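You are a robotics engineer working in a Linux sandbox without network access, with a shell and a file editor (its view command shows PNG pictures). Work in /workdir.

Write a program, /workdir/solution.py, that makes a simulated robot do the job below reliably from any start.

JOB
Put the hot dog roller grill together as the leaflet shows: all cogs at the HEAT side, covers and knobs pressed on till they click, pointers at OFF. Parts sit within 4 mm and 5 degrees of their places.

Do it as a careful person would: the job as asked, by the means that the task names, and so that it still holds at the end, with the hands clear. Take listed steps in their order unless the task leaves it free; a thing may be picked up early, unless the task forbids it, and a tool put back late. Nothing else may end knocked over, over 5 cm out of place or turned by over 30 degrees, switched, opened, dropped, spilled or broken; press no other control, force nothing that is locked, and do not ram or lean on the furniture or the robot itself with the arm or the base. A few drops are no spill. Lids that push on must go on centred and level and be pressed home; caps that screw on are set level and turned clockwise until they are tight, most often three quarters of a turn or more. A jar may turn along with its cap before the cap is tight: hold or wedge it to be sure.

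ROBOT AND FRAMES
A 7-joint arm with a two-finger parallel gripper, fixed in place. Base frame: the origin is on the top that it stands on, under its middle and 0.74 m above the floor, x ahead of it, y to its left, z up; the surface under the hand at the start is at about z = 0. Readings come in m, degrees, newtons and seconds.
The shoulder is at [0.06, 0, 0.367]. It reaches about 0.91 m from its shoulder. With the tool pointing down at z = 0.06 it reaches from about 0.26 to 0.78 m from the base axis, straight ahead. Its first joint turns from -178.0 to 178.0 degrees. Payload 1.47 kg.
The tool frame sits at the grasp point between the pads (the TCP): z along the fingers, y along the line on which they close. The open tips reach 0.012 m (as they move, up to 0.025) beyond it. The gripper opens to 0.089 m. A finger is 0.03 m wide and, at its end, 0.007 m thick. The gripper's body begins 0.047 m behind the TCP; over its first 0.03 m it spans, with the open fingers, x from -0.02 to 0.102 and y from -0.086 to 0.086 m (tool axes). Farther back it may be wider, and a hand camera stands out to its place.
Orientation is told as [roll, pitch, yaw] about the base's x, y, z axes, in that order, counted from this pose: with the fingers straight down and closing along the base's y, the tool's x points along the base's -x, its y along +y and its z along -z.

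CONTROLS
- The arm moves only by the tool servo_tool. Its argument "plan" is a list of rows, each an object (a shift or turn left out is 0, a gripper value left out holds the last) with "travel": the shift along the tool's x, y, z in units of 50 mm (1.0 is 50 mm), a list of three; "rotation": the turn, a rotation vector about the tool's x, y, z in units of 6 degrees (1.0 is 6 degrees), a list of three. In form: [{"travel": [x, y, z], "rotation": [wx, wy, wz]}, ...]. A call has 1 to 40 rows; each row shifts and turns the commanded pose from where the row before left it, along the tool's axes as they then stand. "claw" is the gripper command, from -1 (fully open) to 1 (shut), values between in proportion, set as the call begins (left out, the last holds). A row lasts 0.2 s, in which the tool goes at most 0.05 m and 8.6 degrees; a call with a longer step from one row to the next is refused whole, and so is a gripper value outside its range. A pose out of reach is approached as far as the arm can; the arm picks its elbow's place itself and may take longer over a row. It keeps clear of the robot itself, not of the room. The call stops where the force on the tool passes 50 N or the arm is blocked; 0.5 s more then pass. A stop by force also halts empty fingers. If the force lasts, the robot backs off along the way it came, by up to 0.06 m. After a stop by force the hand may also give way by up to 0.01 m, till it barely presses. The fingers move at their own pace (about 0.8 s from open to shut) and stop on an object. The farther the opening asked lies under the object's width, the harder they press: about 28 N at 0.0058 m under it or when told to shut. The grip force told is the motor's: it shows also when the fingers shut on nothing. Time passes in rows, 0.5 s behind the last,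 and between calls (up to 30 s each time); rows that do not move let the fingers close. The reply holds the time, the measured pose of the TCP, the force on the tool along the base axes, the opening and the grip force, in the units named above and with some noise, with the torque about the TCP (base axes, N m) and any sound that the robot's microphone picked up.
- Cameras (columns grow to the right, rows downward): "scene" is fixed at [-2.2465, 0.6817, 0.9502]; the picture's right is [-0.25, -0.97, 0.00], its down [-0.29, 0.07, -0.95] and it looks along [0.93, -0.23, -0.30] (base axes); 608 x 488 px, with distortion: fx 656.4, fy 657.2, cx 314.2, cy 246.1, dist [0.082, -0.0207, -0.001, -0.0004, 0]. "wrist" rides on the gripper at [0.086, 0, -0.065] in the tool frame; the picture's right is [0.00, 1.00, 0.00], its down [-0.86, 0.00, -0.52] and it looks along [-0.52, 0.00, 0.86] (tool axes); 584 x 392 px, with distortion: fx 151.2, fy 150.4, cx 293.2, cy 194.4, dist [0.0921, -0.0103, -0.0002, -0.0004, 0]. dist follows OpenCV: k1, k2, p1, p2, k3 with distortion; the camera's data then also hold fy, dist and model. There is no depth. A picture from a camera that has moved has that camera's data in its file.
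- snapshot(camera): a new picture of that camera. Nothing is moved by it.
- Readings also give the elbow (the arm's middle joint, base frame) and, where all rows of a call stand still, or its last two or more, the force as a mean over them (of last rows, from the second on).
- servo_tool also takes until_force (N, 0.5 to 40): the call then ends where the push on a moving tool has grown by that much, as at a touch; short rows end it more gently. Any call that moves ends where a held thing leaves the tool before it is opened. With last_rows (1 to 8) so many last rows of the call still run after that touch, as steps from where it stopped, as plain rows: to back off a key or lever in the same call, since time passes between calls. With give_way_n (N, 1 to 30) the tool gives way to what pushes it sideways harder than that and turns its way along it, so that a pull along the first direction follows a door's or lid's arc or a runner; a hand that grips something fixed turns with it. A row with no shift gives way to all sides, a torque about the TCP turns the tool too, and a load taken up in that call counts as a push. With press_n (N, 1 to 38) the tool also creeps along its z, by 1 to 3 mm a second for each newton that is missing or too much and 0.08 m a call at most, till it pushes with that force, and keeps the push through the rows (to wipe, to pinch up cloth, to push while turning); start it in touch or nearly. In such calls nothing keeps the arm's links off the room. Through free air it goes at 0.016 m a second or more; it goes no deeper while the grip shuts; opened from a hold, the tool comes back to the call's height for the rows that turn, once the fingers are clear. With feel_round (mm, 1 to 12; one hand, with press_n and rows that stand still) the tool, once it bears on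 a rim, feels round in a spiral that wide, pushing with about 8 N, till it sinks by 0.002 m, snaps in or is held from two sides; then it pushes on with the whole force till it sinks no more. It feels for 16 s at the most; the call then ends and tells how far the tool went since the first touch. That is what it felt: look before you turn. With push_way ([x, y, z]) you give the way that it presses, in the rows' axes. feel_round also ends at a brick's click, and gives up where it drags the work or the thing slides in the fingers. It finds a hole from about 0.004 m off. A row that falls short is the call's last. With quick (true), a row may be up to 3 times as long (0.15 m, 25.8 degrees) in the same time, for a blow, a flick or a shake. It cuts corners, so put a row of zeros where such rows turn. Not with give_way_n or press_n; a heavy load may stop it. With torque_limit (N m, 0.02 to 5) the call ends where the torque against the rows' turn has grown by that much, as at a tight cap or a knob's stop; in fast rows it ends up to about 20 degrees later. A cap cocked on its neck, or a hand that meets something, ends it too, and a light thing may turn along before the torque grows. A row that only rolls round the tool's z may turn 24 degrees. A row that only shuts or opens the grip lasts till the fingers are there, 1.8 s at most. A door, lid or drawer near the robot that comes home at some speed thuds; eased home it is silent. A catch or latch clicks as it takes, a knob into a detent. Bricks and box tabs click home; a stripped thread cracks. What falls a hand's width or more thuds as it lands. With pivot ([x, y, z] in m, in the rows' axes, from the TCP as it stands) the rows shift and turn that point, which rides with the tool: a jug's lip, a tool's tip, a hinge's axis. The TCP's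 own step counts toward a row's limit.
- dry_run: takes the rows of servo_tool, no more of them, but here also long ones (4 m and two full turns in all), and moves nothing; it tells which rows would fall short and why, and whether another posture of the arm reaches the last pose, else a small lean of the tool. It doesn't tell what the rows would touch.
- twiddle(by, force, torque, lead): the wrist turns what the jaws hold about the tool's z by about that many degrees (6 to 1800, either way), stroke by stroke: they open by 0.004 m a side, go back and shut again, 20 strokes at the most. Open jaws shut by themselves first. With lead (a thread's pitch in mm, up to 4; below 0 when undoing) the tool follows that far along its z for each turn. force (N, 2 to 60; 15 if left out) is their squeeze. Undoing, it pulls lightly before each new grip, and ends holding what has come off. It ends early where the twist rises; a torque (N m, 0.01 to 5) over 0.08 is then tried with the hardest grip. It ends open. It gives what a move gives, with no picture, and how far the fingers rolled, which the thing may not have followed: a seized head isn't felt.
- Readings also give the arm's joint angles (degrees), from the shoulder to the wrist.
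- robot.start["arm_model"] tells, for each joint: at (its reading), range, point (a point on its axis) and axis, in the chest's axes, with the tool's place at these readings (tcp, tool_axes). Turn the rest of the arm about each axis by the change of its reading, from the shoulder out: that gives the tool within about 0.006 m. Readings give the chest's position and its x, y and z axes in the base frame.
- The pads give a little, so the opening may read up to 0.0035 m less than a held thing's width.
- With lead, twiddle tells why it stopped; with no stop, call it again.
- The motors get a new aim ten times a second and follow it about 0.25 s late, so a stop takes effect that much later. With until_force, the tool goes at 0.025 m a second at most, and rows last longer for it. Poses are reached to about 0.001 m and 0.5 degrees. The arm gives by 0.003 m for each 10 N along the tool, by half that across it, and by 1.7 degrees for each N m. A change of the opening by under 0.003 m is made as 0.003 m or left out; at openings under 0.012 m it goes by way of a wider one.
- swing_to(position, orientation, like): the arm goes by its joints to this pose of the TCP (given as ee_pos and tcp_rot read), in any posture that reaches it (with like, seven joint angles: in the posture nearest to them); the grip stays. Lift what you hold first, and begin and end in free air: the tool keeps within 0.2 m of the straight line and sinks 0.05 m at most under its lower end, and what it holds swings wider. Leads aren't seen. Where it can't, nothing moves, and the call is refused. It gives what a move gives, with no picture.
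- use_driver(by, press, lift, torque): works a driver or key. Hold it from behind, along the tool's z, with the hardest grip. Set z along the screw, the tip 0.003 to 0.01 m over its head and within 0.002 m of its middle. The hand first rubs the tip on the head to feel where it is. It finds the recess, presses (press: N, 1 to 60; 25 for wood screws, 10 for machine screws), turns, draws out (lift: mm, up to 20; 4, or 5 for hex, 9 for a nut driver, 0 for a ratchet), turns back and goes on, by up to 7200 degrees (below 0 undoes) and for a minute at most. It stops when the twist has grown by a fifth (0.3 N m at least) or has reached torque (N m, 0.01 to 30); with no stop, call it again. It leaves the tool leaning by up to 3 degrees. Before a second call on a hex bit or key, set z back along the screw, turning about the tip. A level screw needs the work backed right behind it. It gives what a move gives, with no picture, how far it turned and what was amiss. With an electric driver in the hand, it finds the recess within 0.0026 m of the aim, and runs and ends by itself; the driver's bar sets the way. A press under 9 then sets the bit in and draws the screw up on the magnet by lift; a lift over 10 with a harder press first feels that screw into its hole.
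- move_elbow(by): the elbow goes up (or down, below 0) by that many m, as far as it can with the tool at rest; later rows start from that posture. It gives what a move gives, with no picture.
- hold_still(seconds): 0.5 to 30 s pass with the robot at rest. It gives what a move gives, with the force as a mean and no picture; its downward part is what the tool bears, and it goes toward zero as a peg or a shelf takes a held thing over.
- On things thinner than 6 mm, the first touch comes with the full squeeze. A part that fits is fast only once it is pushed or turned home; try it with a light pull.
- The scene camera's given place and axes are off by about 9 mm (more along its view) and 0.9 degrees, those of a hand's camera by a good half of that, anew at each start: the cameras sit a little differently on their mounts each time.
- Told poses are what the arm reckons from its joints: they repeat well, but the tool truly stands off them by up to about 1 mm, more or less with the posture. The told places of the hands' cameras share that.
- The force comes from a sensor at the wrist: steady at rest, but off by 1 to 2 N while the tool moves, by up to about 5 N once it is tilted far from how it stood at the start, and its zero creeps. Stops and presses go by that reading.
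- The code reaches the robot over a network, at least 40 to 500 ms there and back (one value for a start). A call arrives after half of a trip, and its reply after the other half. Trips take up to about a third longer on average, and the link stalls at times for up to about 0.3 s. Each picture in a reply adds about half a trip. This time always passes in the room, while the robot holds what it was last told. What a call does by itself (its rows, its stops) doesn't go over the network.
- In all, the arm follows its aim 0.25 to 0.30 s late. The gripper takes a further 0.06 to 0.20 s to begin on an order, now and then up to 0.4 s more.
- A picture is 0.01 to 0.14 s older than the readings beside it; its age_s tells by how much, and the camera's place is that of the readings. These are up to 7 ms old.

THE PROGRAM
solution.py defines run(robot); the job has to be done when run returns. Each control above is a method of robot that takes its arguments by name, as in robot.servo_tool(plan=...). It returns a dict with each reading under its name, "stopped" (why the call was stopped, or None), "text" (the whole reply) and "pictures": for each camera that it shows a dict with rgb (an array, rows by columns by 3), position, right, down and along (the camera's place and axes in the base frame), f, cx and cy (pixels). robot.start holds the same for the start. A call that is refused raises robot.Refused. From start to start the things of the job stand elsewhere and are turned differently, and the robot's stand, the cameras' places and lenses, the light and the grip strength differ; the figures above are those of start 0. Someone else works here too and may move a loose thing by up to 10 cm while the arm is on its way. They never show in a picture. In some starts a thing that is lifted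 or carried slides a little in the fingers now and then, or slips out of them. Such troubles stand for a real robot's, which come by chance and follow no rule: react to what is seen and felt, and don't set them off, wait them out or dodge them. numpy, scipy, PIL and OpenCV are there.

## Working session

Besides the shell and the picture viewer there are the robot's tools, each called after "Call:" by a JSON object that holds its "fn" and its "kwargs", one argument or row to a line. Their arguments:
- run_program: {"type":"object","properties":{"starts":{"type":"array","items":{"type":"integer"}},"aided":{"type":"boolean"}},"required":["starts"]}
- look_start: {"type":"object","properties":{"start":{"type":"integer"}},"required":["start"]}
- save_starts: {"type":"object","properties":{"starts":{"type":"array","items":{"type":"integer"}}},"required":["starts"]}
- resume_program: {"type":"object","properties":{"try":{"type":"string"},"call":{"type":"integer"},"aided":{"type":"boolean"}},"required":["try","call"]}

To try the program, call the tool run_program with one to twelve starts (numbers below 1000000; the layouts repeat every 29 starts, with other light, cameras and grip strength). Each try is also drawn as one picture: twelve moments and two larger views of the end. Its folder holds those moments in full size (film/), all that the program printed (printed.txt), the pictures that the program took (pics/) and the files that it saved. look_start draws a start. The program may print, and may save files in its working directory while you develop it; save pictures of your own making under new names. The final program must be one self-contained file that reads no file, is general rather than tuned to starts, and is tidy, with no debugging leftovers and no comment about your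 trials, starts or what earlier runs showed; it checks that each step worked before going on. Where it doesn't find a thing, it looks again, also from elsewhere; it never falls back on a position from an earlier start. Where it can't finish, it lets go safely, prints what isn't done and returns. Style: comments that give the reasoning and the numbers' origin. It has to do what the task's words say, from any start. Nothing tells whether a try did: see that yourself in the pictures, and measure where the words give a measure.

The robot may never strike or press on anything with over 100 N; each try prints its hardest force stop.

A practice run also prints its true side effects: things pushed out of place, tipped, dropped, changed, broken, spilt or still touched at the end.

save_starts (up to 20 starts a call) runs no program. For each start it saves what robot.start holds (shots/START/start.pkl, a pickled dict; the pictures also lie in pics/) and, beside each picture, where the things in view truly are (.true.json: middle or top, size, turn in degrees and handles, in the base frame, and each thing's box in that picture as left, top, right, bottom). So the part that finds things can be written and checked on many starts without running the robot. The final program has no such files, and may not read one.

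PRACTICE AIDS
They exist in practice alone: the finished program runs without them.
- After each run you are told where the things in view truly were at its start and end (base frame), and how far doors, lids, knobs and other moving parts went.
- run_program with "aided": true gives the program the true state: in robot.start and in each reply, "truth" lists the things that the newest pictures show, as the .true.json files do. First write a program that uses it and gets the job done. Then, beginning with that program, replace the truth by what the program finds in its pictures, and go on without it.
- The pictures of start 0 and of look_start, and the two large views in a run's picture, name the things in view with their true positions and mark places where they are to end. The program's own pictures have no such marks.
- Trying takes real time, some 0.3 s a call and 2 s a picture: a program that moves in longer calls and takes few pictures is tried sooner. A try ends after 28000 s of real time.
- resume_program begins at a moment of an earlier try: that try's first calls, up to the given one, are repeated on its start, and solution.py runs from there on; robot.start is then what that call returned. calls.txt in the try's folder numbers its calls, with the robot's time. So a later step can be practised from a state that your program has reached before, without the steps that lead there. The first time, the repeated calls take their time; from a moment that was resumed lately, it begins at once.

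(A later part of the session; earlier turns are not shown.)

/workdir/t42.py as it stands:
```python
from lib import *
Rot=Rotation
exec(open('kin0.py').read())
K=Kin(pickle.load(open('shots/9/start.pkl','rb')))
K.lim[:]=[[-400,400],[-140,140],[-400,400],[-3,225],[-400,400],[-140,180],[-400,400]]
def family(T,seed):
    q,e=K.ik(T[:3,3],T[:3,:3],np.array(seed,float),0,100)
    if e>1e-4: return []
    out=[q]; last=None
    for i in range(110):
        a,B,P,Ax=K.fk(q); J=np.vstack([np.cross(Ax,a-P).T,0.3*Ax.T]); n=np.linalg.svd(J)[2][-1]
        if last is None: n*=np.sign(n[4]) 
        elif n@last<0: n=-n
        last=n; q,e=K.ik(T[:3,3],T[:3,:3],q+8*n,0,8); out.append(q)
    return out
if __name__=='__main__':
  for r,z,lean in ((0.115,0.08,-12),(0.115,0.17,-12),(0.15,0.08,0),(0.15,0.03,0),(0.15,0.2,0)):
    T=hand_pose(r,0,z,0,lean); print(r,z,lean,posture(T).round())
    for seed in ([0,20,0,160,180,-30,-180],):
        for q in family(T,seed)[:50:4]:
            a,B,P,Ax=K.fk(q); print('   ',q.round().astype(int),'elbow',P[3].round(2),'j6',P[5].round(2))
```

```bash
cd /workdir && cat src/e_room.py src/a_geom.py; cat dbg.py; cat build.sh ex.sh sm.sh tr.sh; cat e12.py
```

```text
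# ---------------------------------------------------------------- the room

BASE = np.eye(4)
# The robot's stand has a plate under which parts can lie, a foot, and the arm's column.
STAND = [box((-135, 133), (-133, 213), (70, 100)), box((-90, 90), (-90, 90), (0, 70)),
         box((2, 118), (-58, 58), (100, 440))]
# The leaflet covers 420 x 193 mm of the table; its face is 303 mm long and leans back 30 degrees.
LEAFLET_FOOT = (0.42, 0.193)
LEAFLET_FACE = frame(y=-0.0965, z=0.004) @ tilt(about_x=-30)
LEAFLET_BOX = box((-210, 210), (0, 150), (0, 303))


def leaflet_edges(to_camera):
    face = np.array([(-210, 0, 0), (210, 0, 0), (210, 0, 303), (-210, 0, 303)]) * MM
    return [('any', loop(apply(LEAFLET_FACE, face)), 8 * MM, [])]


def find_table(ground):
    """The table as (pose, box): the rectangle round the large plain patches."""
    plain = cv2.morphologyEx(ground.plain.astype(np.uint8), cv2.MORPH_OPEN, np.ones((7, 7)))
    patches = [p for p in cv2.findContours(plain, cv2.RETR_EXTERNAL, cv2.CHAIN_APPROX_NONE)[0]
               if cv2.contourArea(p) * ground.cell ** 2 > 0.03]
    if not patches:
        raise Trouble('the table is not to be seen')
    middle, size, yaw = cv2.minAreaRect(np.vstack(patches)[..., ::-1].copy())
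    return (frame(*ground.origin + np.multiply(middle, ground.cell), 0, yaw),
            np.outer([-0.5, 0.5], [*np.multiply(size, ground.cell), 2]))


def find_leaflet(views, ground, grill):
    """The pose of the leaflet's face, which looks toward the grill. It stands in one of the
    large gaps in the bare table, besides those of the grill and the robot's stand."""
    known = np.min([distance(ground.points * [1, 1, 0] + [0, 0, z], T, b) for T, b, z in
                    [(grill, GRILL_BODY, 0.02), (BASE, STAND[0], 0.08)]], 0) < 0.01
    screens, tries = [(grill, b) for b in GRILL_SOLIDS[:3]], []
    for x, y, yaw in ground.match(~ground.bare & ~known, *LEAFLET_FOOT, np.arange(0, 180, 3), 8):
        foot = min((frame(x, y, 0, yaw + a) for a in (0, 180)), key=lambda T: apply(inv(T), grill[:3, 3])[1])
        tries.append(search(views, leaflet_edges, foot, {0: (24, 4), 1: (16, 4), 5: (4, 1)}, screens))
    foot, _ = max(tries, key=second, default=(grill, 0))
    foot, share = fit(views, leaflet_edges, foot, (5, 5, 2, 0, 0, 2), (4, 3, 2, 1.5), screens)
    if share < 0.45:
        raise Trouble('the leaflet is not to be seen')
    return foot @ LEAFLET_FACE


def spot_grill(views):
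    """The middle of the largest patch of red within the arm's reach."""
    ground = Ground(views, table_hue(views), SHOULDER, 0.64, z=0.06, cell=0.008)
    red = cv2.blur(ground.red, (25, 25))
    return frame(*ground.points[np.unravel_index(red.argmax(), red.shape)][:2])


def settle_grill(view, pose):
    """The grill as one view shows it, and the fit's share. The two edges of a 30 mm wide wall
    can be taken for each other, and an uncalibrated camera is up to 15 mm off in height."""
    ranges = {0: (15, 3), 1: (30, 3), 2: (15, 5), 5: (2, 2)}
    poses = [search([view], grill_edges, pose @ frame(x), ranges)[0] for x in (-0.03, 0, 0.03)]
    return max((fit([view], grill_edges, T, (10, 10, 10, 0, 0, 3), (4, 3, 2, 1.5)) for T in poses), key=second)


def find_grill(view, seed, reach, yaws):
    """The same, within so many mm of a seed and 15 degrees of some turns of it."""
    ranges = {0: (reach, 5), 1: (reach, 5), 5: (15, 3)}
    poses = sorted((search([view], grill_edges, seed @ frame(yaw=yaw), ranges) for yaw in yaws), key=second)
    return max((settle_grill(view, pose) for pose, _ in poses[-4:]), key=second)


def calibrate(close, others, grill):
    """Find the camera's mount and the grill's pose from views with the wrist at several rolls."""
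    seen = [settle_grill(view, at_height(grill, 0))[0] for view in close]
    # A shift of the camera moves the grill's image by as much, in the camera's axes.
    A = np.vstack([np.c_[np.eye(3)[:, :2], -view.eye[:3, :3]] for view in close])
    x = np.linalg.lstsq(A, np.concatenate([T[:3, 3] for T in seen]), rcond=None)[0]
    close[0].mount[:] = close[0].mount @ frame(*x[2:])
    grill = frame(*x[:2], 0, heading(sum(T[:, 0] for T in seen)))
    return fit(close + others, grill_edges, grill, (5, 5, 0, 0, 0, 2), (4, 3, 2, 1.5), calibrate=True)


class Room:
    """What is known of the table and the things on it."""

    def __init__(self, views, grill):
        self.hue = table_hue(views)
        self.grill = grill
        self.loose = []         # (kind, pose) of the parts on the table
        self.placed = []        # (kind, pose on the grill) of the parts that are in
        self.failures = []      # tool poses that did not work
        self.mirages = []       # poses at which a close look or the fingers found no part
        self.ground = Ground(views, self.hue, (0.25, 0), 0.9)
        self.ground.seen[:] = True      # what wasn't seen is not bare
        self.table = find_table(self.ground)
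        self.ground.bare &= distance(self.ground.points, *self.table) < 0
        self.leaflet = find_leaflet(views, self.ground, grill)

    def screens(self):
        """What can hide a loose part."""
        return ([(self.grill, b) for b in GRILL_SOLIDS[:3]] + [(BASE, b) for b in STAND]
                + [(self.leaflet, LEAFLET_BOX)])

    def fitted(self):
        """The parts that are in, as (pose, box)."""
        return [(self.grill @ pose, kind.bulk) for kind, pose in self.placed]

    def lying(self, kind):
        return [pose for other, pose in self.loose if other is kind]

    def forget(self, pose):
        self.loose = [item for item in self.loose if item[1] is not pose]

    def obstacles(self):
        return (self.screens() + [(self.grill, b) for b in GRILL_SOLIDS[3:]] + self.fitted()
                + [(pose, kind.bulk) for kind, pose in self.loose])

    def heights(self):
        """A map of how high things may be, with 16 mm to spare round them. Anywhere a small
        part may have been put, and what isn't bare may be a roller's cog in the cradle.
        The leaflet and the arm's column are too high to pass over."""
        ground = self.ground
        heights = np.where(cv2.blur(1.0 * ground.bare, (3, 3)) > 0.5, 0.022, 0.04)
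        for T, b in [(self.grill, b) for b in GRILL_SOLIDS] + self.fitted() + [(BASE, STAND[0])]:
            points = apply(T, corners(b))
            outline_ = cv2.convexHull(((points[:, :2] - ground.origin) / ground.cell)[:, ::-1].round().astype(np.int32))
            heights = np.maximum(heights, cv2.fillConvexPoly(0 * heights, outline_, points[:, 2].max()))
        return cv2.dilate(heights, cv2.getStructuringElement(cv2.MORPH_ELLIPSE, (9, 9)))

    def is_taken(self, kind, pose):
        """Whether a part there would lie in something that is known already."""
        marks, margin = apply(pose, filled(kind.bulk, 0.01)), 0.004
        if not on_table(kind, pose):
            # It rests on something, so only its core has to be clear.
            marks, margin = (marks + kind.middle(pose)) / 2, 0
        return np.mean(np.min([distance(marks, *o) for o in self.obstacles()], 0) < margin) > 0.15

    def doubt(self, pose):
        return sum(0.3 for T in self.mirages if np.linalg.norm((T - pose)[:3, 3]) < 0.012)

    def stray(self, views, kind, goal, around):
        """The likeliest pose, with its share, of a part that was lost near a point and may
        lie on other things, or have fallen into its place."""
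        screens = self.screens()
        if kind is PAN:
            spots = [(*around[:2], z) for z in (0.025, 0.05, 0.075)]
        else:
            spots = black_spots(views, self.hue, around, screens, self.obstacles(), [(BASE, b) for b in STAND])
            spots = [spot for spot in spots if distance(spot, *self.table) < -0.01]
            spots.append(apply(self.grill @ goal, kind.anchor))
        found = detect_tilted(kind, views, spots, screens + self.fitted())
        print('    strays', [(_f(kind.middle(p), 0, 1000), round(float(sh), 2), int(self.is_taken(kind, p))) for p, sh in found[:5]])  # DEV
        return [(pose, share) for pose, share in found
                if share - self.doubt(pose) / 3 > max(kind.likely, 0.55) and not self.is_taken(kind, pose)][:1]

    def take_stock(self, views, wanted, middle=SHOULDER, reach=1.0, strays=()):
        """Bring the map up to date, and the loose parts within some reach of a point. wanted
        lists the kind of each part that isn't in yet; strays are of the first of these kinds."""
        screens = self.screens()
        low, high = (Ground(views, self.hue, (0.25, 0), 0.9, z, screens=screens) for z in (0.014, 0.022))
        self.ground.bare = np.where(low.seen, low.bare, self.ground.bare)
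        known, self.loose = self.loose, []
        # Rollers come early: side by side they look like the pan, and their cogs like knobs.
        for kind in (COVER, ROLLER, PAN, KNOB):
            ground = high if kind.rest else low
            for layer in (ground.solid, ground.dark):
                layer *= distance(ground.points, *self.table) < -0.015
            found = detect(kind, views, ground, screens) if kind in wanted else []
            found = [(T, share) for T, share in found if np.hypot(*(T[:3, 3] - middle)[:2]) < reach]
            for p, sh in found: print('    stock', kind.name, p[:3, 3].round(3), round(heading(p[:, 0])), round(sh, 2))  # DEV
            # A freer fit flatters a stray. What these views missed stays on the list unless bare
            # table shows in its place.
            found += [(T, share - 0.1) for T, share in strays if kind is wanted[0]]
            found += [(T, 0.48) for other, T in known if other is kind and solidity(kind, T, ground) > 0.3]
            for pose, _ in sorted(found, key=lambda f: self.doubt(f[0]) - f[1]):
                if len(self.lying(kind)) < wanted.count(kind) and not self.is_taken(kind, pose):
                    self.loose.append((kind, pose))
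import collections
import contextlib
import copy
import functools
import itertools
import operator

import cv2
import numpy as np
from scipy.ndimage import gaussian_filter, gaussian_filter1d, map_coordinates
from scipy.optimize import least_squares
from scipy.spatial.transform import Rotation

MM = 0.001
first, second = operator.itemgetter(0), operator.itemgetter(1)


class Trouble(Exception):
    """A step did not go as planned; the caller looks again and retries."""


# ---------------------------------------------------------------- frames

def frame(x=0.0, y=0.0, z=0.0, yaw=0.0):
    """A 4 x 4 pose: a shift (m) and a turn about z (degrees)."""
    return nudge([x, y, z, 0, 0, np.radians(yaw)])


def nudge(v):
    """A 4 x 4 pose from a shift (m) and a rotation vector (rad)."""
    T = np.eye(4)
    T[:3, :3] = Rotation.from_rotvec(v[3:]).as_matrix()
    T[:3, 3] = v[:3]
    return T


def tilt(about_x=0.0, about_y=0.0):
    return nudge([0, 0, 0, np.radians(about_x), np.radians(about_y), 0])


def apply(T, points):
    """Points moved by a pose, or by each of a stack of poses."""
    shift = T[:3, 3] if T.ndim == 2 else T[:, None, :3, 3]
    return np.asarray(points, float) @ T[..., :3, :3].swapaxes(-1, -2) + shift


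inv = np.linalg.inv


def shifted(T, by):
    """A pose shifted along the base's axes."""
    T = T.copy()
    T[:3, 3] += by
    return T


def raised(T, dz):
    return shifted(T, (0, 0, dz))


def at_height(T, z):
    return raised(T, z - T[2, 3])


def heading(v):
    return np.degrees(np.arctan2(v[1], v[0]))


def apart(A, B):
    """Distance (m) and angle (degrees) between two poses."""
    turn = Rotation.from_matrix(A[:3, :3].T @ B[:3, :3]).magnitude()
    return np.linalg.norm(A[:3, 3] - B[:3, 3]), np.degrees(turn)


def box(xs, ys, zs):
    """Lower and upper corner (m) of a box whose ranges are given in mm."""
    return np.sort(np.array([xs, ys, zs], float).T, axis=0) * MM


def corners(b):
    return np.array(list(itertools.product(*b.T)))


def filled(b, spacing):
    """A grid of points through a box, its faces included."""
    return np.array(list(itertools.product(
        *[np.linspace(lo, hi, int((hi - lo) / spacing) + 2) for lo, hi in b.T])))


def ring(radius, z, x=0.0, y=0.0, n=32):
    """Corners (m) of a level circle given in mm, counter-clockwise from above."""
    a = np.arange(n) * 2 * np.pi / n
    return np.c_[x + radius * np.cos(a), y + radius * np.sin(a), np.full(n, z)] * MM


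def distance(points, T, b):
    """How far points are from the box b that stands at the pose T; below 0 inside."""
    d = abs((points - T[:3, 3]) @ T[:3, :3] - b.mean(0)) - (b[1] - b[0]) / 2
    return np.linalg.norm(np.maximum(d, 0), axis=-1) + np.minimum(d.max(-1), 0)


def crosses(start, ends, b):
    """Which lines from start to ends pass through the box b."""
    d = ends - start
    d = np.where(np.abs(d) < 1e-9, 1e-9, d)
    t0, t1 = (b[0] - start) / d, (b[1] - start) / d
    enter, leave = np.minimum(t0, t1).max(-1), np.maximum(t0, t1).min(-1)
    return (enter < leave) & (enter < 1) & (leave > 0)


# ==== development only
import pickle as _pk, time as _tm, builtins as _bi
_lines=[]
def print(*a): _lines.append(' '.join(str(x) for x in a))
def wrap(d): return (d+180)%360-180
def _f(v,n=1,s=1): return '['+' '.join(f'{x*s:.{n}f}' for x in v)+']'
class Rec:
    def __init__(s,r):
        s._r=r; s.start=r.start; s.Refused=r.Refused; s.log=[('start',{},r.start)]; s.truth=r.start.get('truth')
    def __getattr__(s,n):
        def f(**k):
            try: out=getattr(s._r,n)(**k)
            except s.Refused as e:
                s.log.append((n,k,str(e))); print(f'  #{len(s.log)-1} {n} REFUSED',e); raise
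            s.log.append((n,k,out))
            if out.get('truth'): s.truth=out['truth']
            kk=' '.join(f"{a[:5]}={len(b) if a=='plan' else (round(b,2) if isinstance(b,float) else b)}" for a,b in k.items() if a not in('position','orientation','like'))
            if n=='snapshot': print(f'  #{len(s.log)-1} snap')
            elif 'ee_pos' in out:
                known=('time_s','ee_pos','tcp_rot','force','moment','finger_gap','grasp_force','joint angles','elbow','chest position','chest axes','text','pictures','truth','stopped','mean force')
                st=(out['stopped'] or '').replace('the force on the tool changed by as much as was asked','TOUCH').split('; the commanded')[0]
                print(f'  #{len(s.log)-1} {n[:5]}',kk,'t%.0f'%out['time_s'],_f(out['ee_pos'],1,1000),_f(out['tcp_rot']),'F'+_f(out['force']),'M'+_f(out['moment'],2),'g%.1f'%(out['finger_gap']*1000),'q'+_f(out['joint angles'],0),st,{a:b for a,b in out.items() if a not in known and not a.startswith(('joints allow','stopped in'))} or '')
            else: print(f'  #{len(s.log)-1} {n}',out.get('text','')[:300])
            return out
        return f
_run=run
def run(robot):
    r=Rec(robot)
    try: _run(r)
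    finally:
        _pk.dump(r.log,open('log.pkl','wb'))
        print('cpu',_tm.process_time())
        open('trace.txt','w').write('\n'.join(_lines)+'\n')
def _err(r,kind,pose,axes=None):
    """truth minus estimate, in the part's (or given) axes"""
    T=[t for t in (r.truth or []) if t['name']==kind.name]
    if not T: return ''
    c=apply(pose,kind.bulk.mean(0))
    t=min(T,key=lambda t:np.linalg.norm(np.array(t['centre'])-c))
    R=(pose if axes is None else axes)[:3,:3]
    a=wrap(t['yaw']+(90 if kind in(COVER,KNOB) else 0)-heading(pose[:,0])); per={PAN:90,COVER:180}.get(kind,360); a=(a+per/2)%per-per/2
    return 'TRUE'+_f(R.T@(np.array(t['centre'])-c),1,1000)+f' yaw{a:.1f} tilt{t["tilt"]}'
def _drop(job):
    arm=job.arm; k,g=job.held; p=(arm.tool@g)[:3,3]; arm.robot.hold_still(seconds=1); arm.look()
    T=sorted([t for t in arm.robot.truth or [] if t['name']==k.name],key=lambda t:np.hypot(*(t['centre']-p)[:2]))
    print('  DROPPED',k.name,'from',_f(p,0,1000),'grill frame',_f(apply(inv(job.room.grill),p),0,1000),[(t['centre'],t['yaw'],t['tilt'],t['foot_top_z']) for t in T[:2]])
def _final(job):
    job.arm.look(); T=job.arm.robot.truth or []
    g=[t for t in T if t['name']=='roller grill']
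    if not g: return
    G=frame(*g[0]['centre'][:2],0,g[0]['yaw']); out=[]; bad=0
    for kind,goal in STEPS:
        c=kind.middle(G@goal); C=[t for t in T if t['name']==kind.name]
        if not C: out.append('?'); bad+=1; continue
        t=min(C,key=lambda t:np.linalg.norm(t['centre']-c)); d=(t['centre']-c)*1000
        per={PAN:90,COVER:180}.get(kind,360); a=(t['yaw']-g[0]['yaw']+per/2)%per-per/2
        bad+=np.linalg.norm(d)>3.5 or abs(a)>4 or d[2]>0.9
        out.append(f'{np.linalg.norm(d):.0f}/{a:.0f}')
    print('FINAL','BAD' if bad else 'ok',' '.join(out))
cd /workdir; cat src/[a-y]_*.py dbg.py > solution.py; python3 -m py_compile solution.py
cd /workdir; cat src/[a-y]_*.py $1 dbg.py > solution.py; python3 -m py_compile solution.py
# short summary of runs
for d in "$@"; do for f in /workdir/runs/$d*/trace.txt; do echo "--- $(basename $(dirname $f))"; grep -E "^==|Trouble|DROP|FINAL|Not done|felt|plan (park|drag)|RESULT.*False False|REFUSED" $f | awk '/^==/{p=$NF;next}{print "["p"] "$0}' | sed 's/Trouble with the //' | cut -c1-210 | uniq -c | sed 's/^ *1 //'; done; done
for d in "$@"; do for f in /workdir/runs/$d*/trace.txt; do echo "--- $f"; grep -v -E "^  #|stock" $f | cut -c1-170; grep -E "REFUSED|left the|passed|blocked" $f | cut -c1-260; done; done

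def run(robot):
    job=Job(robot); arm=job.arm
    def dry(T):
        move=inv(arm.aim)@T
        rows=[{'travel':(move[:3,3]/0.05).tolist(),'rotation':(Rotation.from_matrix(move[:3,:3]).as_rotvec(degrees=True)/6).tolist()}]
        robot.dry_run(plan=rows)
    def sw(T,like):
        angles = Rotation.from_matrix((T @ DOWN)[:3, :3]).as_euler('xyz', degrees=True)
        arm.note(robot.swing_to(position=T[:3,3].tolist(),like=list(map(float,like)),orientation=angles.tolist()),T)
    arm.servo(at_height(arm.aim,0.35))
    for bearing,roll,s in ((-22,0,1),(-22,-30,-1),(-60,40,-1)):
        G=hand_pose(0.34,bearing,0.21,roll,20)
        arm.glide(raised(G,0.1)); arm.servo(G)
        print('GATE',bearing,roll,s)
        try:
            sw(G,[bearing-s*87,21,s*105,149,s*120,-30,roll-s*113])
            arm.look()
            for r,lean in ((0.16,0),(0.125,-8)):
                if bearing==-60: r+=0.05
                T=hand_pose(r,bearing,0.175,roll,lean)
                for P in sweep(arm.aim,T,(0.08,30,0.13,45,15))[1:]: arm.run_rows(P,0.03,{})
                for z in (0.135,0.11): arm.run_rows(at_height(T,z),0.01,{})
                arm.look()
                dry(at_height(T,0.08)); dry(at_height(T,0.03))
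                for rr,ll in ((0.105,0),(0.12,0),(0.135,0),(0.105,-8)): dry(hand_pose(rr,bearing,0.11,roll,ll))
                for z in (0.135,0.175): arm.run_rows(at_height(T,z),0.01,{})
            for P in sweep(arm.aim,G,(0.08,30,0.13,45,15))[1:]: arm.run_rows(P,0.03,{})
            sw(G,posture(G))
        except Exception as e: print('EXC',e)
```

```bash
cd /workdir && cat kin0.py; cat t43.py; cat t44.py; cut -c1-260 runs/040*/trace.txt | head -90
```

```text
class Kin:
    def __init__(s,start):
        m=start['arm_model']
        C=np.array(start['chest axes']).T; c=np.array(start['chest position'])
        s.at=np.array(m['at']); s.lim=np.array(m['range'])
        s.pt=np.array(m['point'])@C.T+c; s.ax=np.array(m['axis'])@C.T; s.ax/=np.linalg.norm(s.ax,axis=1)[:,None]
        s.tcp=C@m['tcp']+c; s.Rt=C@np.array(m['tool_axes']).T
        s.K=np.array([np.cross(np.eye(3),a) for a in s.ax]); s.K2=s.K@s.K
    def fk(s,q):
        d=np.radians(np.asarray(q)-s.at); R=np.eye(3); t=np.zeros(3); P=np.zeros((7,3)); Ax=np.zeros((7,3))
        Rs=np.eye(3)+np.sin(d)[:,None,None]*s.K+(1-np.cos(d))[:,None,None]*s.K2
        for i in range(7):
            P[i]=R@s.pt[i]+t; Ax[i]=R@s.ax[i]
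            R=R@Rs[i]; t=P[i]-R@s.pt[i]
        return R@s.tcp+t,R@s.Rt,P,Ax
    def ik(s,p,R,seed,pull=0.3,n=60):
        q=np.array(seed,float)
        for i in range(n):
            a,B,P,Ax=s.fk(q)
            e=np.r_[p-a,0.3*Rot.from_matrix(R@B.T).as_rotvec()]
            J=np.vstack([np.cross(Ax,a-P).T,0.3*Ax.T])
            Ji=J.T@np.linalg.inv(J@J.T+1e-5*np.eye(6))
            dq=np.degrees(Ji@e)
            if i<n-10: dq+=pull*(np.eye(7)-Ji@J)@(seed-q)
            q=np.clip(q+dq*min(1,15/np.abs(dq).max()),s.lim[:,0]+2,s.lim[:,1]-2)
        return q,np.linalg.norm(e)
from t42 import *
K.lim[:]=[[-177,177],[-118,120],[-177,177],[-5,183],[-177,177],[-97,180],[-177,177]]
def lock(T,q,n=60):
    q=np.array(q,float); free=[0,1,2,3,5,6]
    for i in range(n):
        a,B,P,Ax=K.fk(q); p=T[:3,3]
        e=np.r_[p-a,0.3*Rot.from_matrix(T[:3,:3]@B.T).as_rotvec()]; J=np.vstack([np.cross(Ax,a-P).T,0.3*Ax.T])[:,free]
        dq=np.degrees(J.T@np.linalg.solve(J@J.T+1e-5*np.eye(6),e)); q[free]+=dq*min(1,10/abs(dq).max())
    return q,np.linalg.norm(e)
def show(q):
    p,R,P,_=K.fk(q); M=np.eye(4); M[:3,:3]=R; M[:3,3]=p; s=stance(M); return f'{q.round().astype(int)} r{s[0]:.2f} b{s[1]:.0f} z{s[2]:.2f} roll,lean,side {s[3:].round()} elbow{P[3].round(2)}'
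for r,z,lean in ((0.32,0.2,15),(0.36,0.2,25),(0.36,0.175,15),(0.36,0.14,10),(0.4,0.18,20)):
    T=hand_pose(r,0,z,0,lean)
    a,_=K.ik(T[:3,3],T[:3,:3],posture(T)); print(r,z,lean)
    for seed in ([-50,25,60,140,150,-30,-140],[60,-25,-50,140,150,-30,-140]):
        b,e=lock(T,seed)
        print('  ',round(e,4))
        for f in (0,0.25,0.5,0.75,1): print('     ',show(a+(b-a)*f))
    if r==0.36 and z==0.175:
        b,e=lock(T,[-50,25,60,140,150,-30,-140])
        for P in list(sweep(T,hand_pose(0.13,0,0.175,0,-5),(0.05,3,.02,10,10)))+[hand_pose(0.13,0,z,0,-5) for z in (0.15,0.12,0.1,0.08,0.05,0.03)]:
            b,e=lock(P,b); print('  in ',show(b),round(e,4))
from t43 import *
print('-----')
for r,z,lean in ((0.32,0.2,15),(0.34,0.19,20)):
  T=hand_pose(r,0,z,0,lean); a,_=K.ik(T[:3,3],T[:3,:3],posture(T))
  for seed in ([-95,12,106,142,150,-30,-146],[85,-12,-74,142,150,-30,-146]):
    b=np.array(seed,float)
    for q5 in (140,130,120,110):
        b[4]=q5; b,e=lock(T,b); print(round(e,4),show(b))
        if q5==120:
            for f in (0.25,0.5,0.75): print('          ',show(a+(b-a)*f))
  #1 servo plan=3 t1 [468.7 71.8 350.0] [0.0 0.0 -0.1] F[0.3 -0.1 0.1] M[0.01 0.04 -0.01] g88.9 q[91 -38 -66 123 -35 77 -141]  
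  #2 swing  t4 [435.1 -39.6 329.4] [-0.2 9.9 -101.1] F[0.0 -0.1 0.0] M[0.02 0.00 -0.01] g88.9 q[-3 -18 -8 135 8 63 -93]  
  #3 swing  t7 [375.5 -127.7 310.1] [-0.2 19.9 158.0] F[0.2 0.1 -0.5] M[-0.02 0.01 -0.03] g88.9 q[-22 -40 0 161 0 39 -0]  
  #4 servo plan=6 t9 [375.0 -127.4 210.0] [-0.1 19.8 158.1] F[0.0 0.0 -0.4] M[-0.01 -0.01 -0.03] g88.9 q[-22 -24 -0 170 0 14 -0]  
GATE -22 0 1
  #5 swing  t12 [375.4 -127.9 210.5] [0.1 20.0 158.0] F[-0.1 -0.4 -0.3] M[0.04 -0.03 0.00] g88.9 q[-110 29 108 148 117 -38 -112]  
  #6 snap
  #7 servo plan=5 t14 [319.3 -105.0 197.9] [0.1 13.5 158.0] F[-0.1 -0.2 -0.2] M[0.02 -0.01 -0.02] g88.9 q[-115 34 114 154 122 -43 -113]  
  #8 servo plan=5 t16 [264.0 -82.4 186.4] [0.0 6.8 158.0] F[0.1 0.1 -0.1] M[-0.02 0.03 -0.02] g88.9 q[-118 38 118 160 127 -47 -113]  
  #9 servo plan=5 t18 [208.4 -60.3 174.7] [0.1 0.1 158.0] F[0.2 0.0 0.2] M[0.01 0.03 -0.01] g88.9 q[-140 24 133 163 150 -38 -138]  
  #10 servo plan=6 t20 [208.2 -59.9 135.2] [0.1 0.1 158.0] F[0.0 -0.2 0.1] M[0.03 0.01 0.00] g88.9 q[-139 11 126 162 159 -25 -151]  
  #11 servo plan=5 t22 [208.4 -59.9 117.3] [0.2 0.1 158.0] F[-0.2 0.1 -0.1] M[0.00 -0.02 0.00] g88.9 q[-135 2 116 162 173 -20 -170]  {'out of reach, approached as far as the arm can': 'row 3 (row 3: joint 5 at its end (1 is at the shoulder); short by 0.007 m a
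  #12 snap
  #13 dry_run would fall short: row 1 (row 1: joint 5 at its end (1 is at the shoulder); short by 0.037 m and 0.0 degrees; another posture of the arm reaches the last pose)
  #14 dry_run would fall short: row 1 (row 1: joint 5 at its end (1 is at the shoulder); short by 0.087 m and 0.0 degrees; another posture of the arm reaches the last pose)
  #15 dry_run would fall short: row 1 (row 1: the arm would meet the robot's body; short by 0.055 m and 0.0 degrees; no clear posture reaches the last pose from here; it does with the tool turned by [-12.0, 28.0, 0.0] degrees about the base axes)
  #16 dry_run would fall short: row 1 (row 1: the arm would meet the robot's body; short by 0.041 m and 0.0 degrees; no clear posture reaches the last pose from here; it does with the tool turned by [-6.0, 14.0, 0.0] degrees about the base axes)
  #17 dry_run would fall short: row 1 (row 1: the arm would meet the robot's body; short by 0.026 m and 0.0 degrees; another posture of the arm reaches the last pose)
  #18 dry_run would fall short: row 1 (row 1: the arm would meet the robot's body; short by 0.054 m and 8.0 degrees; no clear posture reaches the last pose from here; it does with the tool turned by [-6.0, 14.0, 2.0] degrees about the base axes)
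  #19 servo plan=4 t26 [208.4 -60.0 134.8] [-0.1 0.0 158.0] F[-0.1 0.0 -0.1] M[-0.01 0.01 -0.02] g88.9 q[-141 10 127 162 161 -25 -154]  
  #20 servo plan=6 t28 [208.4 -60.4 174.6] [-0.1 0.0 158.0] F[0.0 0.1 -0.1] M[-0.02 0.00 -0.01] g88.9 q[-143 23 134 162 153 -38 -142]  
  #21 servo plan=4 t30 [175.4 -47.1 175.1] [-0.1 -8.1 158.1] F[0.1 -0.1 0.2] M[0.03 0.00 0.01] g88.9 q[-147 18 134 162 162 -40 -154]  
  #22 servo plan=6 t31 [176.4 -47.4 134.9] [-0.1 -8.1 158.1] F[-0.1 0.2 0.3] M[-0.03 -0.02 0.02] g88.9 q[-141 4 121 162 173 -29 -171]  
  #23 servo plan=5 t32 [176.4 -47.3 135.0] [-0.1 -8.0 158.1] F[-0.2 0.1 0.2] M[-0.01 -0.03 0.01] g88.9 q[-141 4 121 162 173 -29 -171]  {'out of reach, approached as far as the arm can': "row 1 (row 1: the arm would meet the robot's body; short by 0.008 m and 0
  #24 snap
  #25 dry_run would fall short: row 1 (row 1: the arm would meet the robot's body; short by 0.055 m and 0.0 degrees; another posture of the arm reaches the last pose)
  #26 dry_run would fall short: row 1 (row 1: joint 5 at its end (1 is at the shoulder); short by 0.105 m and 0.0 degrees; no clear posture reaches the last pose from here; it does with the tool turned by [14.0, -6.0, -2.0] degrees about the base axes)
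  #27 dry_run would fall short: row 1 (row 1: the arm would meet the robot's body; short by 0.032 m and 8.0 degrees; no clear posture reaches the last pose from here; it does with the tool turned by [-12.0, 28.0, 0.0] degrees about the base axes)
  #28 dry_run would fall short: row 1 (row 1: the arm would meet the robot's body; short by 0.026 m and 8.0 degrees; no clear posture reaches the last pose from here; it does with the tool turned by [-6.0, 14.0, 0.0] degrees about the base axes)
  #29 dry_run would fall short: row 1 (row 1: the arm would meet the robot's body; short by 0.007 m and 2.0 degrees; another posture of the arm reaches the last pose)
  #30 dry_run would fall short: row 1 (row 1: the arm would meet the robot's body; short by 0.032 m and 0.0 degrees; no clear posture reaches the last pose from here; it does with the tool turned by [-6.0, 14.0, 2.0] degrees about the base axes)
  #31 servo plan=3 t36 [175.6 -46.6 135.1] [-0.1 -8.1 158.1] F[-0.2 0.4 0.2] M[-0.06 -0.02 0.03] g88.9 q[-141 5 122 162 173 -29 -170]  
  #32 servo plan=6 t37 [175.5 -46.5 174.8] [-0.1 -8.1 158.1] F[-0.2 0.3 0.2] M[-0.05 -0.03 0.00] g88.9 q[-146 19 133 162 162 -41 -153]  
  #33 servo plan=5 t39 [242.2 -74.2 186.5] [-0.2 1.1 157.9] F[-0.3 0.2 0.1] M[-0.04 -0.05 -0.01] g88.9 q[-136 20 126 155 153 -39 -145]  
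  #34 servo plan=5 t41 [308.4 -101.4 198.3] [-0.1 10.6 157.8] F[-0.2 0.3 0.0] M[-0.05 -0.02 -0.03] g88.9 q[-130 18 121 149 147 -34 -140]  
  #35 servo plan=5 t43 [375.0 -127.9 210.3] [-0.2 20.1 158.0] F[0.0 0.4 -0.2] M[-0.08 0.00 -0.05] g88.9 q[-126 12 116 143 146 -26 -141]  
  #36 swing  t47 [375.3 -127.6 210.0] [0.0 20.3 157.9] F[0.0 0.1 -0.1] M[-0.04 -0.01 -0.03] g88.9 q[-22 -24 -0 170 -0 14 0]  
  #37 swing  t48 [374.8 -127.1 310.2] [10.6 17.3 -170.3] F[0.0 0.5 -0.2] M[-0.09 0.00 -0.06] g88.9 q[-22 -41 0 161 -0 39 -30]  
  #38 servo plan=6 t50 [375.4 -126.8 209.6] [10.5 17.2 -170.4] F[0.0 0.3 -0.2] M[-0.06 -0.01 -0.04] g88.9 q[-22 -24 -0 170 -1 14 -29]  
GATE -22 -30 -1
  #39 swing  t54 [375.3 -127.3 210.7] [10.2 17.3 -170.3] F[-0.2 0.2 -0.3] M[-0.03 -0.04 -0.03] g88.9 q[67 28 -109 148 -118 -38 83]  
  #40 snap
  #41 servo plan=5 t56 [319.1 -104.8 198.8] [6.6 11.6 -171.3] F[0.1 0.4 -0.2] M[-0.07 0.02 -0.05] g88.9 q[71 33 -114 154 -123 -43 84]  
  #42 servo plan=5 t58 [264.2 -82.2 186.4] [3.2 5.9 -171.8] F[0.0 0.3 0.2] M[-0.06 0.01 -0.03] g88.9 q[74 37 -118 160 -127 -47 84]  
  #43 servo plan=5 t59 [208.6 -60.0 175.2] [0.1 -0.1 -171.9] F[-0.1 0.5 0.5] M[-0.07 -0.02 0.00] g88.9 q[76 41 -121 166 -132 -49 84]  
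  #44 servo plan=6 t61 [208.6 -59.6 134.9] [0.0 -0.1 -172.0] F[-0.1 0.3 0.4] M[-0.05 -0.01 0.00] g88.9 q[69 32 -111 168 -126 -38 79]  
  #45 servo plan=5 t63 [208.7 -59.2 112.4] [-0.7 -0.1 -171.9] F[-0.3 0.3 7.0] M[0.33 0.07 0.03] g89.3 q[60 24 -102 169 -124 -29 76]  
  #46 snap
  #47 dry_run every row is in reach
  #48 dry_run every row is in reach
  #49 dry_run would fall short: row 1 (row 1: the arm would meet the robot's body; short by 0.024 m and 0.0 degrees; no clear posture reaches the last pose from here)
  #50 dry_run would fall short: row 1 (row 1: the arm would meet the robot's body; short by 0.009 m and 0.0 degrees; no clear posture reaches the last pose from here; it does with the tool turned by [15.0, 2.0, 0.0] degrees about the base axes)
  #51 dry_run every row is in reach
  #52 dry_run would fall short: row 1 (row 1: the arm would meet the robot's body; short by 0.014 m and 2.0 degrees; no clear posture reaches the last pose from here)
  #53 servo plan=5 t67 [207.6 -60.2 132.1] [0.6 0.2 -172.0] F[-0.1 0.2 0.2] M[-0.05 -0.02 0.00] g88.9 q[70 31 -112 169 -126 -36 79]  
  #54 servo plan=7 t69 [208.7 -59.8 175.6] [0.3 0.0 -172.0] F[0.1 0.3 0.4] M[-0.05 0.00 0.00] g88.9 q[77 41 -122 166 -132 -49 84]  
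  #55 servo plan=4 t70 [176.1 -47.1 175.4] [-4.1 -7.0 -171.7] F[0.2 0.2 0.2] M[-0.04 0.02 0.01] g88.9 q[73 42 -117 166 -137 -53 87]  
  #56 servo plan=6 t72 [176.8 -46.1 136.2] [-4.0 -7.0 -171.7] F[0.1 0.2 0.4] M[-0.03 0.00 0.01] g88.9 q[65 34 -105 168 -132 -42 85]  
  #57 servo plan=5 t74 [175.0 -47.9 109.0] [-4.1 -7.0 -171.7] F[0.0 0.3 0.2] M[-0.04 0.00 0.02] g88.9 q[54 29 -94 168 -128 -34 80]  
  #58 snap
  #59 dry_run every row is in reach
  #60 dry_run every row is in reach
  #61 dry_run would fall short: row 1 (row 1: the arm would meet the robot's body; short by 0.014 m and 6.0 degrees; no clear posture reaches the last pose from here)
  #62 dry_run would fall short: row 1 (row 1: the arm would meet the robot's body; short by 0.002 m and 4.0 degrees; no clear posture reaches the last pose from here; it does with the tool turned by [15.0, 2.0, 0.0] degrees about the base axes)
  #63 dry_run every row is in reach
  #64 dry_run would fall short: row 1 (row 1: the arm would meet the robot's body; short by 0.01 m and 0.0 degrees; no clear posture reaches the last pose from here)
  #65 servo plan=5 t78 [176.6 -46.8 135.5] [-4.0 -7.0 -171.7] F[0.0 0.3 0.4] M[-0.05 0.01 0.01] g88.9 q[65 34 -105 167 -133 -41 85]  
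  #66 servo plan=6 t80 [176.7 -46.5 175.2] [-3.9 -6.8 -171.7] F[0.0 0.2 0.3] M[-0.02 -0.01 0.00] g88.9 q[74 42 -117 166 -138 -53 88]  
  #67 servo plan=5 t81 [242.8 -73.1 187.0] [0.7 1.0 -172.1] F[0.1 0.3 0.1] M[-0.05 0.02 -0.01] g88.9 q[73 38 -116 159 -132 -50 88]  
  #68 servo plan=5 t83 [308.9 -100.8 199.0] [5.5 9.0 -171.6] F[-0.2 0.2 0.1] M[-0.05 -0.03 -0.01] g88.9 q[71 34 -114 153 -126 -45 87]  
  #69 servo plan=5 t85 [375.4 -128.0 210.8] [10.7 17.3 -170.5] F[-0.1 0.2 -0.3] M[-0.04 -0.01 -0.05] g88.9 q[68 27 -110 148 -119 -36 84]  
  #70 swing  t88 [375.2 -127.9 210.2] [10.3 17.3 -170.4] F[0.2 0.5 -0.2] M[-0.07 0.02 -0.05] g88.9 q[-22 -24 0 170 0 14 -30]  
  #71 swing  t90 [229.6 -294.6 310.0] [-13.2 15.1 78.1] F[0.1 0.6 0.0] M[-0.08 0.04 -0.04] g88.9 q[-60 -40 -0 161 -0 39 40]  
  #72 servo plan=6 t92 [229.6 -294.5 210.1] [-13.1 15.1 78.3] F[0.1 0.5 0.1] M[-0.08 0.03 -0.04] g88.9 q[-60 -24 -0 170 -0 14 40]  
GATE -60 40 -1
  #73 swing  t96 [230.0 -294.9 210.5] [-13.4 15.2 78.2] F[-0.1 0.6 0.2] M[-0.08 0.00 -0.04] g88.9 q[28 29 -109 148 -117 -38 152]  
  #74 snap
  #75 servo plan=5 t98 [197.1 -237.8 192.7] [-6.6 7.6 79.6] F[-0.1 0.6 0.1] M[-0.09 0.00 -0.03] g88.9 q[28 34 -109 152 -124 -45 156]  
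  #76 servo plan=5 t100 [165.3 -181.9 175.1] [-0.2 -0.1 80.1] F[0.1 0.2 0.4] M[-0.03 0.01 0.00] g88.9 q[27 37 -108 156 -130 -49 158]  
  #77 servo plan=6 t102 [165.3 -181.8 134.9] [-0.2 -0.1 80.1] F[0.0 0.2 0.0] M[-0.03 -0.01 0.00] g88.9 q[18 32 -96 159 -124 -40 153]  
  #78 servo plan=5 t103 [165.2 -181.7 110.4] [-0.2 -0.1 80.1] F[-0.1 0.3 0.5] M[-0.05 -0.01 -0.01] g88.9 q[9 28 -85 160 -120 -33 148]  
  #79 snap
  #80 dry_run every row is in reach
  #81 dry_run every row is in reach
  #82 dry_run would fall short: row 1 (row 1: the arm would meet the robot's body; short by 0.074 m and 0.0 degrees; no clear posture reaches the last pose from here; it does with the tool turned by [3.0, 15.0, 0.0] degrees about the base axes)
  #83 dry_run would fall short: row 1 (row 1: the arm would meet the robot's body; short by 0.06 m and 0.0 degrees; no clear posture reaches the last pose from here; it does with the tool turned by [3.0, 15.0, 0.0] degrees about the base axes)
  #84 dry_run would fall short: row 1 (row 1: the arm would meet the robot's body; short by 0.045 m and 0.0 degrees; no clear posture reaches the last pose from here; it does with the tool turned by [3.0, 15.0, 0.0] degrees about the base axes)
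  #85 dry_run would fall short: row 1 (row 1: the arm would meet the robot's body; short by 0.074 m and 5.0 degrees; no clear posture reaches the last pose from here; it does with the tool turned by [-9.0, 12.0, 2.0] degrees about the base axes)
  #86 servo plan=5 t107 [165.3 -181.7 135.0] [-0.2 -0.1 80.1] F[-0.2 0.3 -0.1] M[-0.05 -0.02 -0.01] g88.9 q[18 31 -95 158 -125 -39 153]  
  #87 servo plan=6 t109 [165.3 -182.1 174.9] [-0.2 -0.1 80.1] F[-0.4 0.5 0.2] M[-0.06 -0.05 -0.02] g88.9 q[27 39 -107 157 -128 -50 156]  
```

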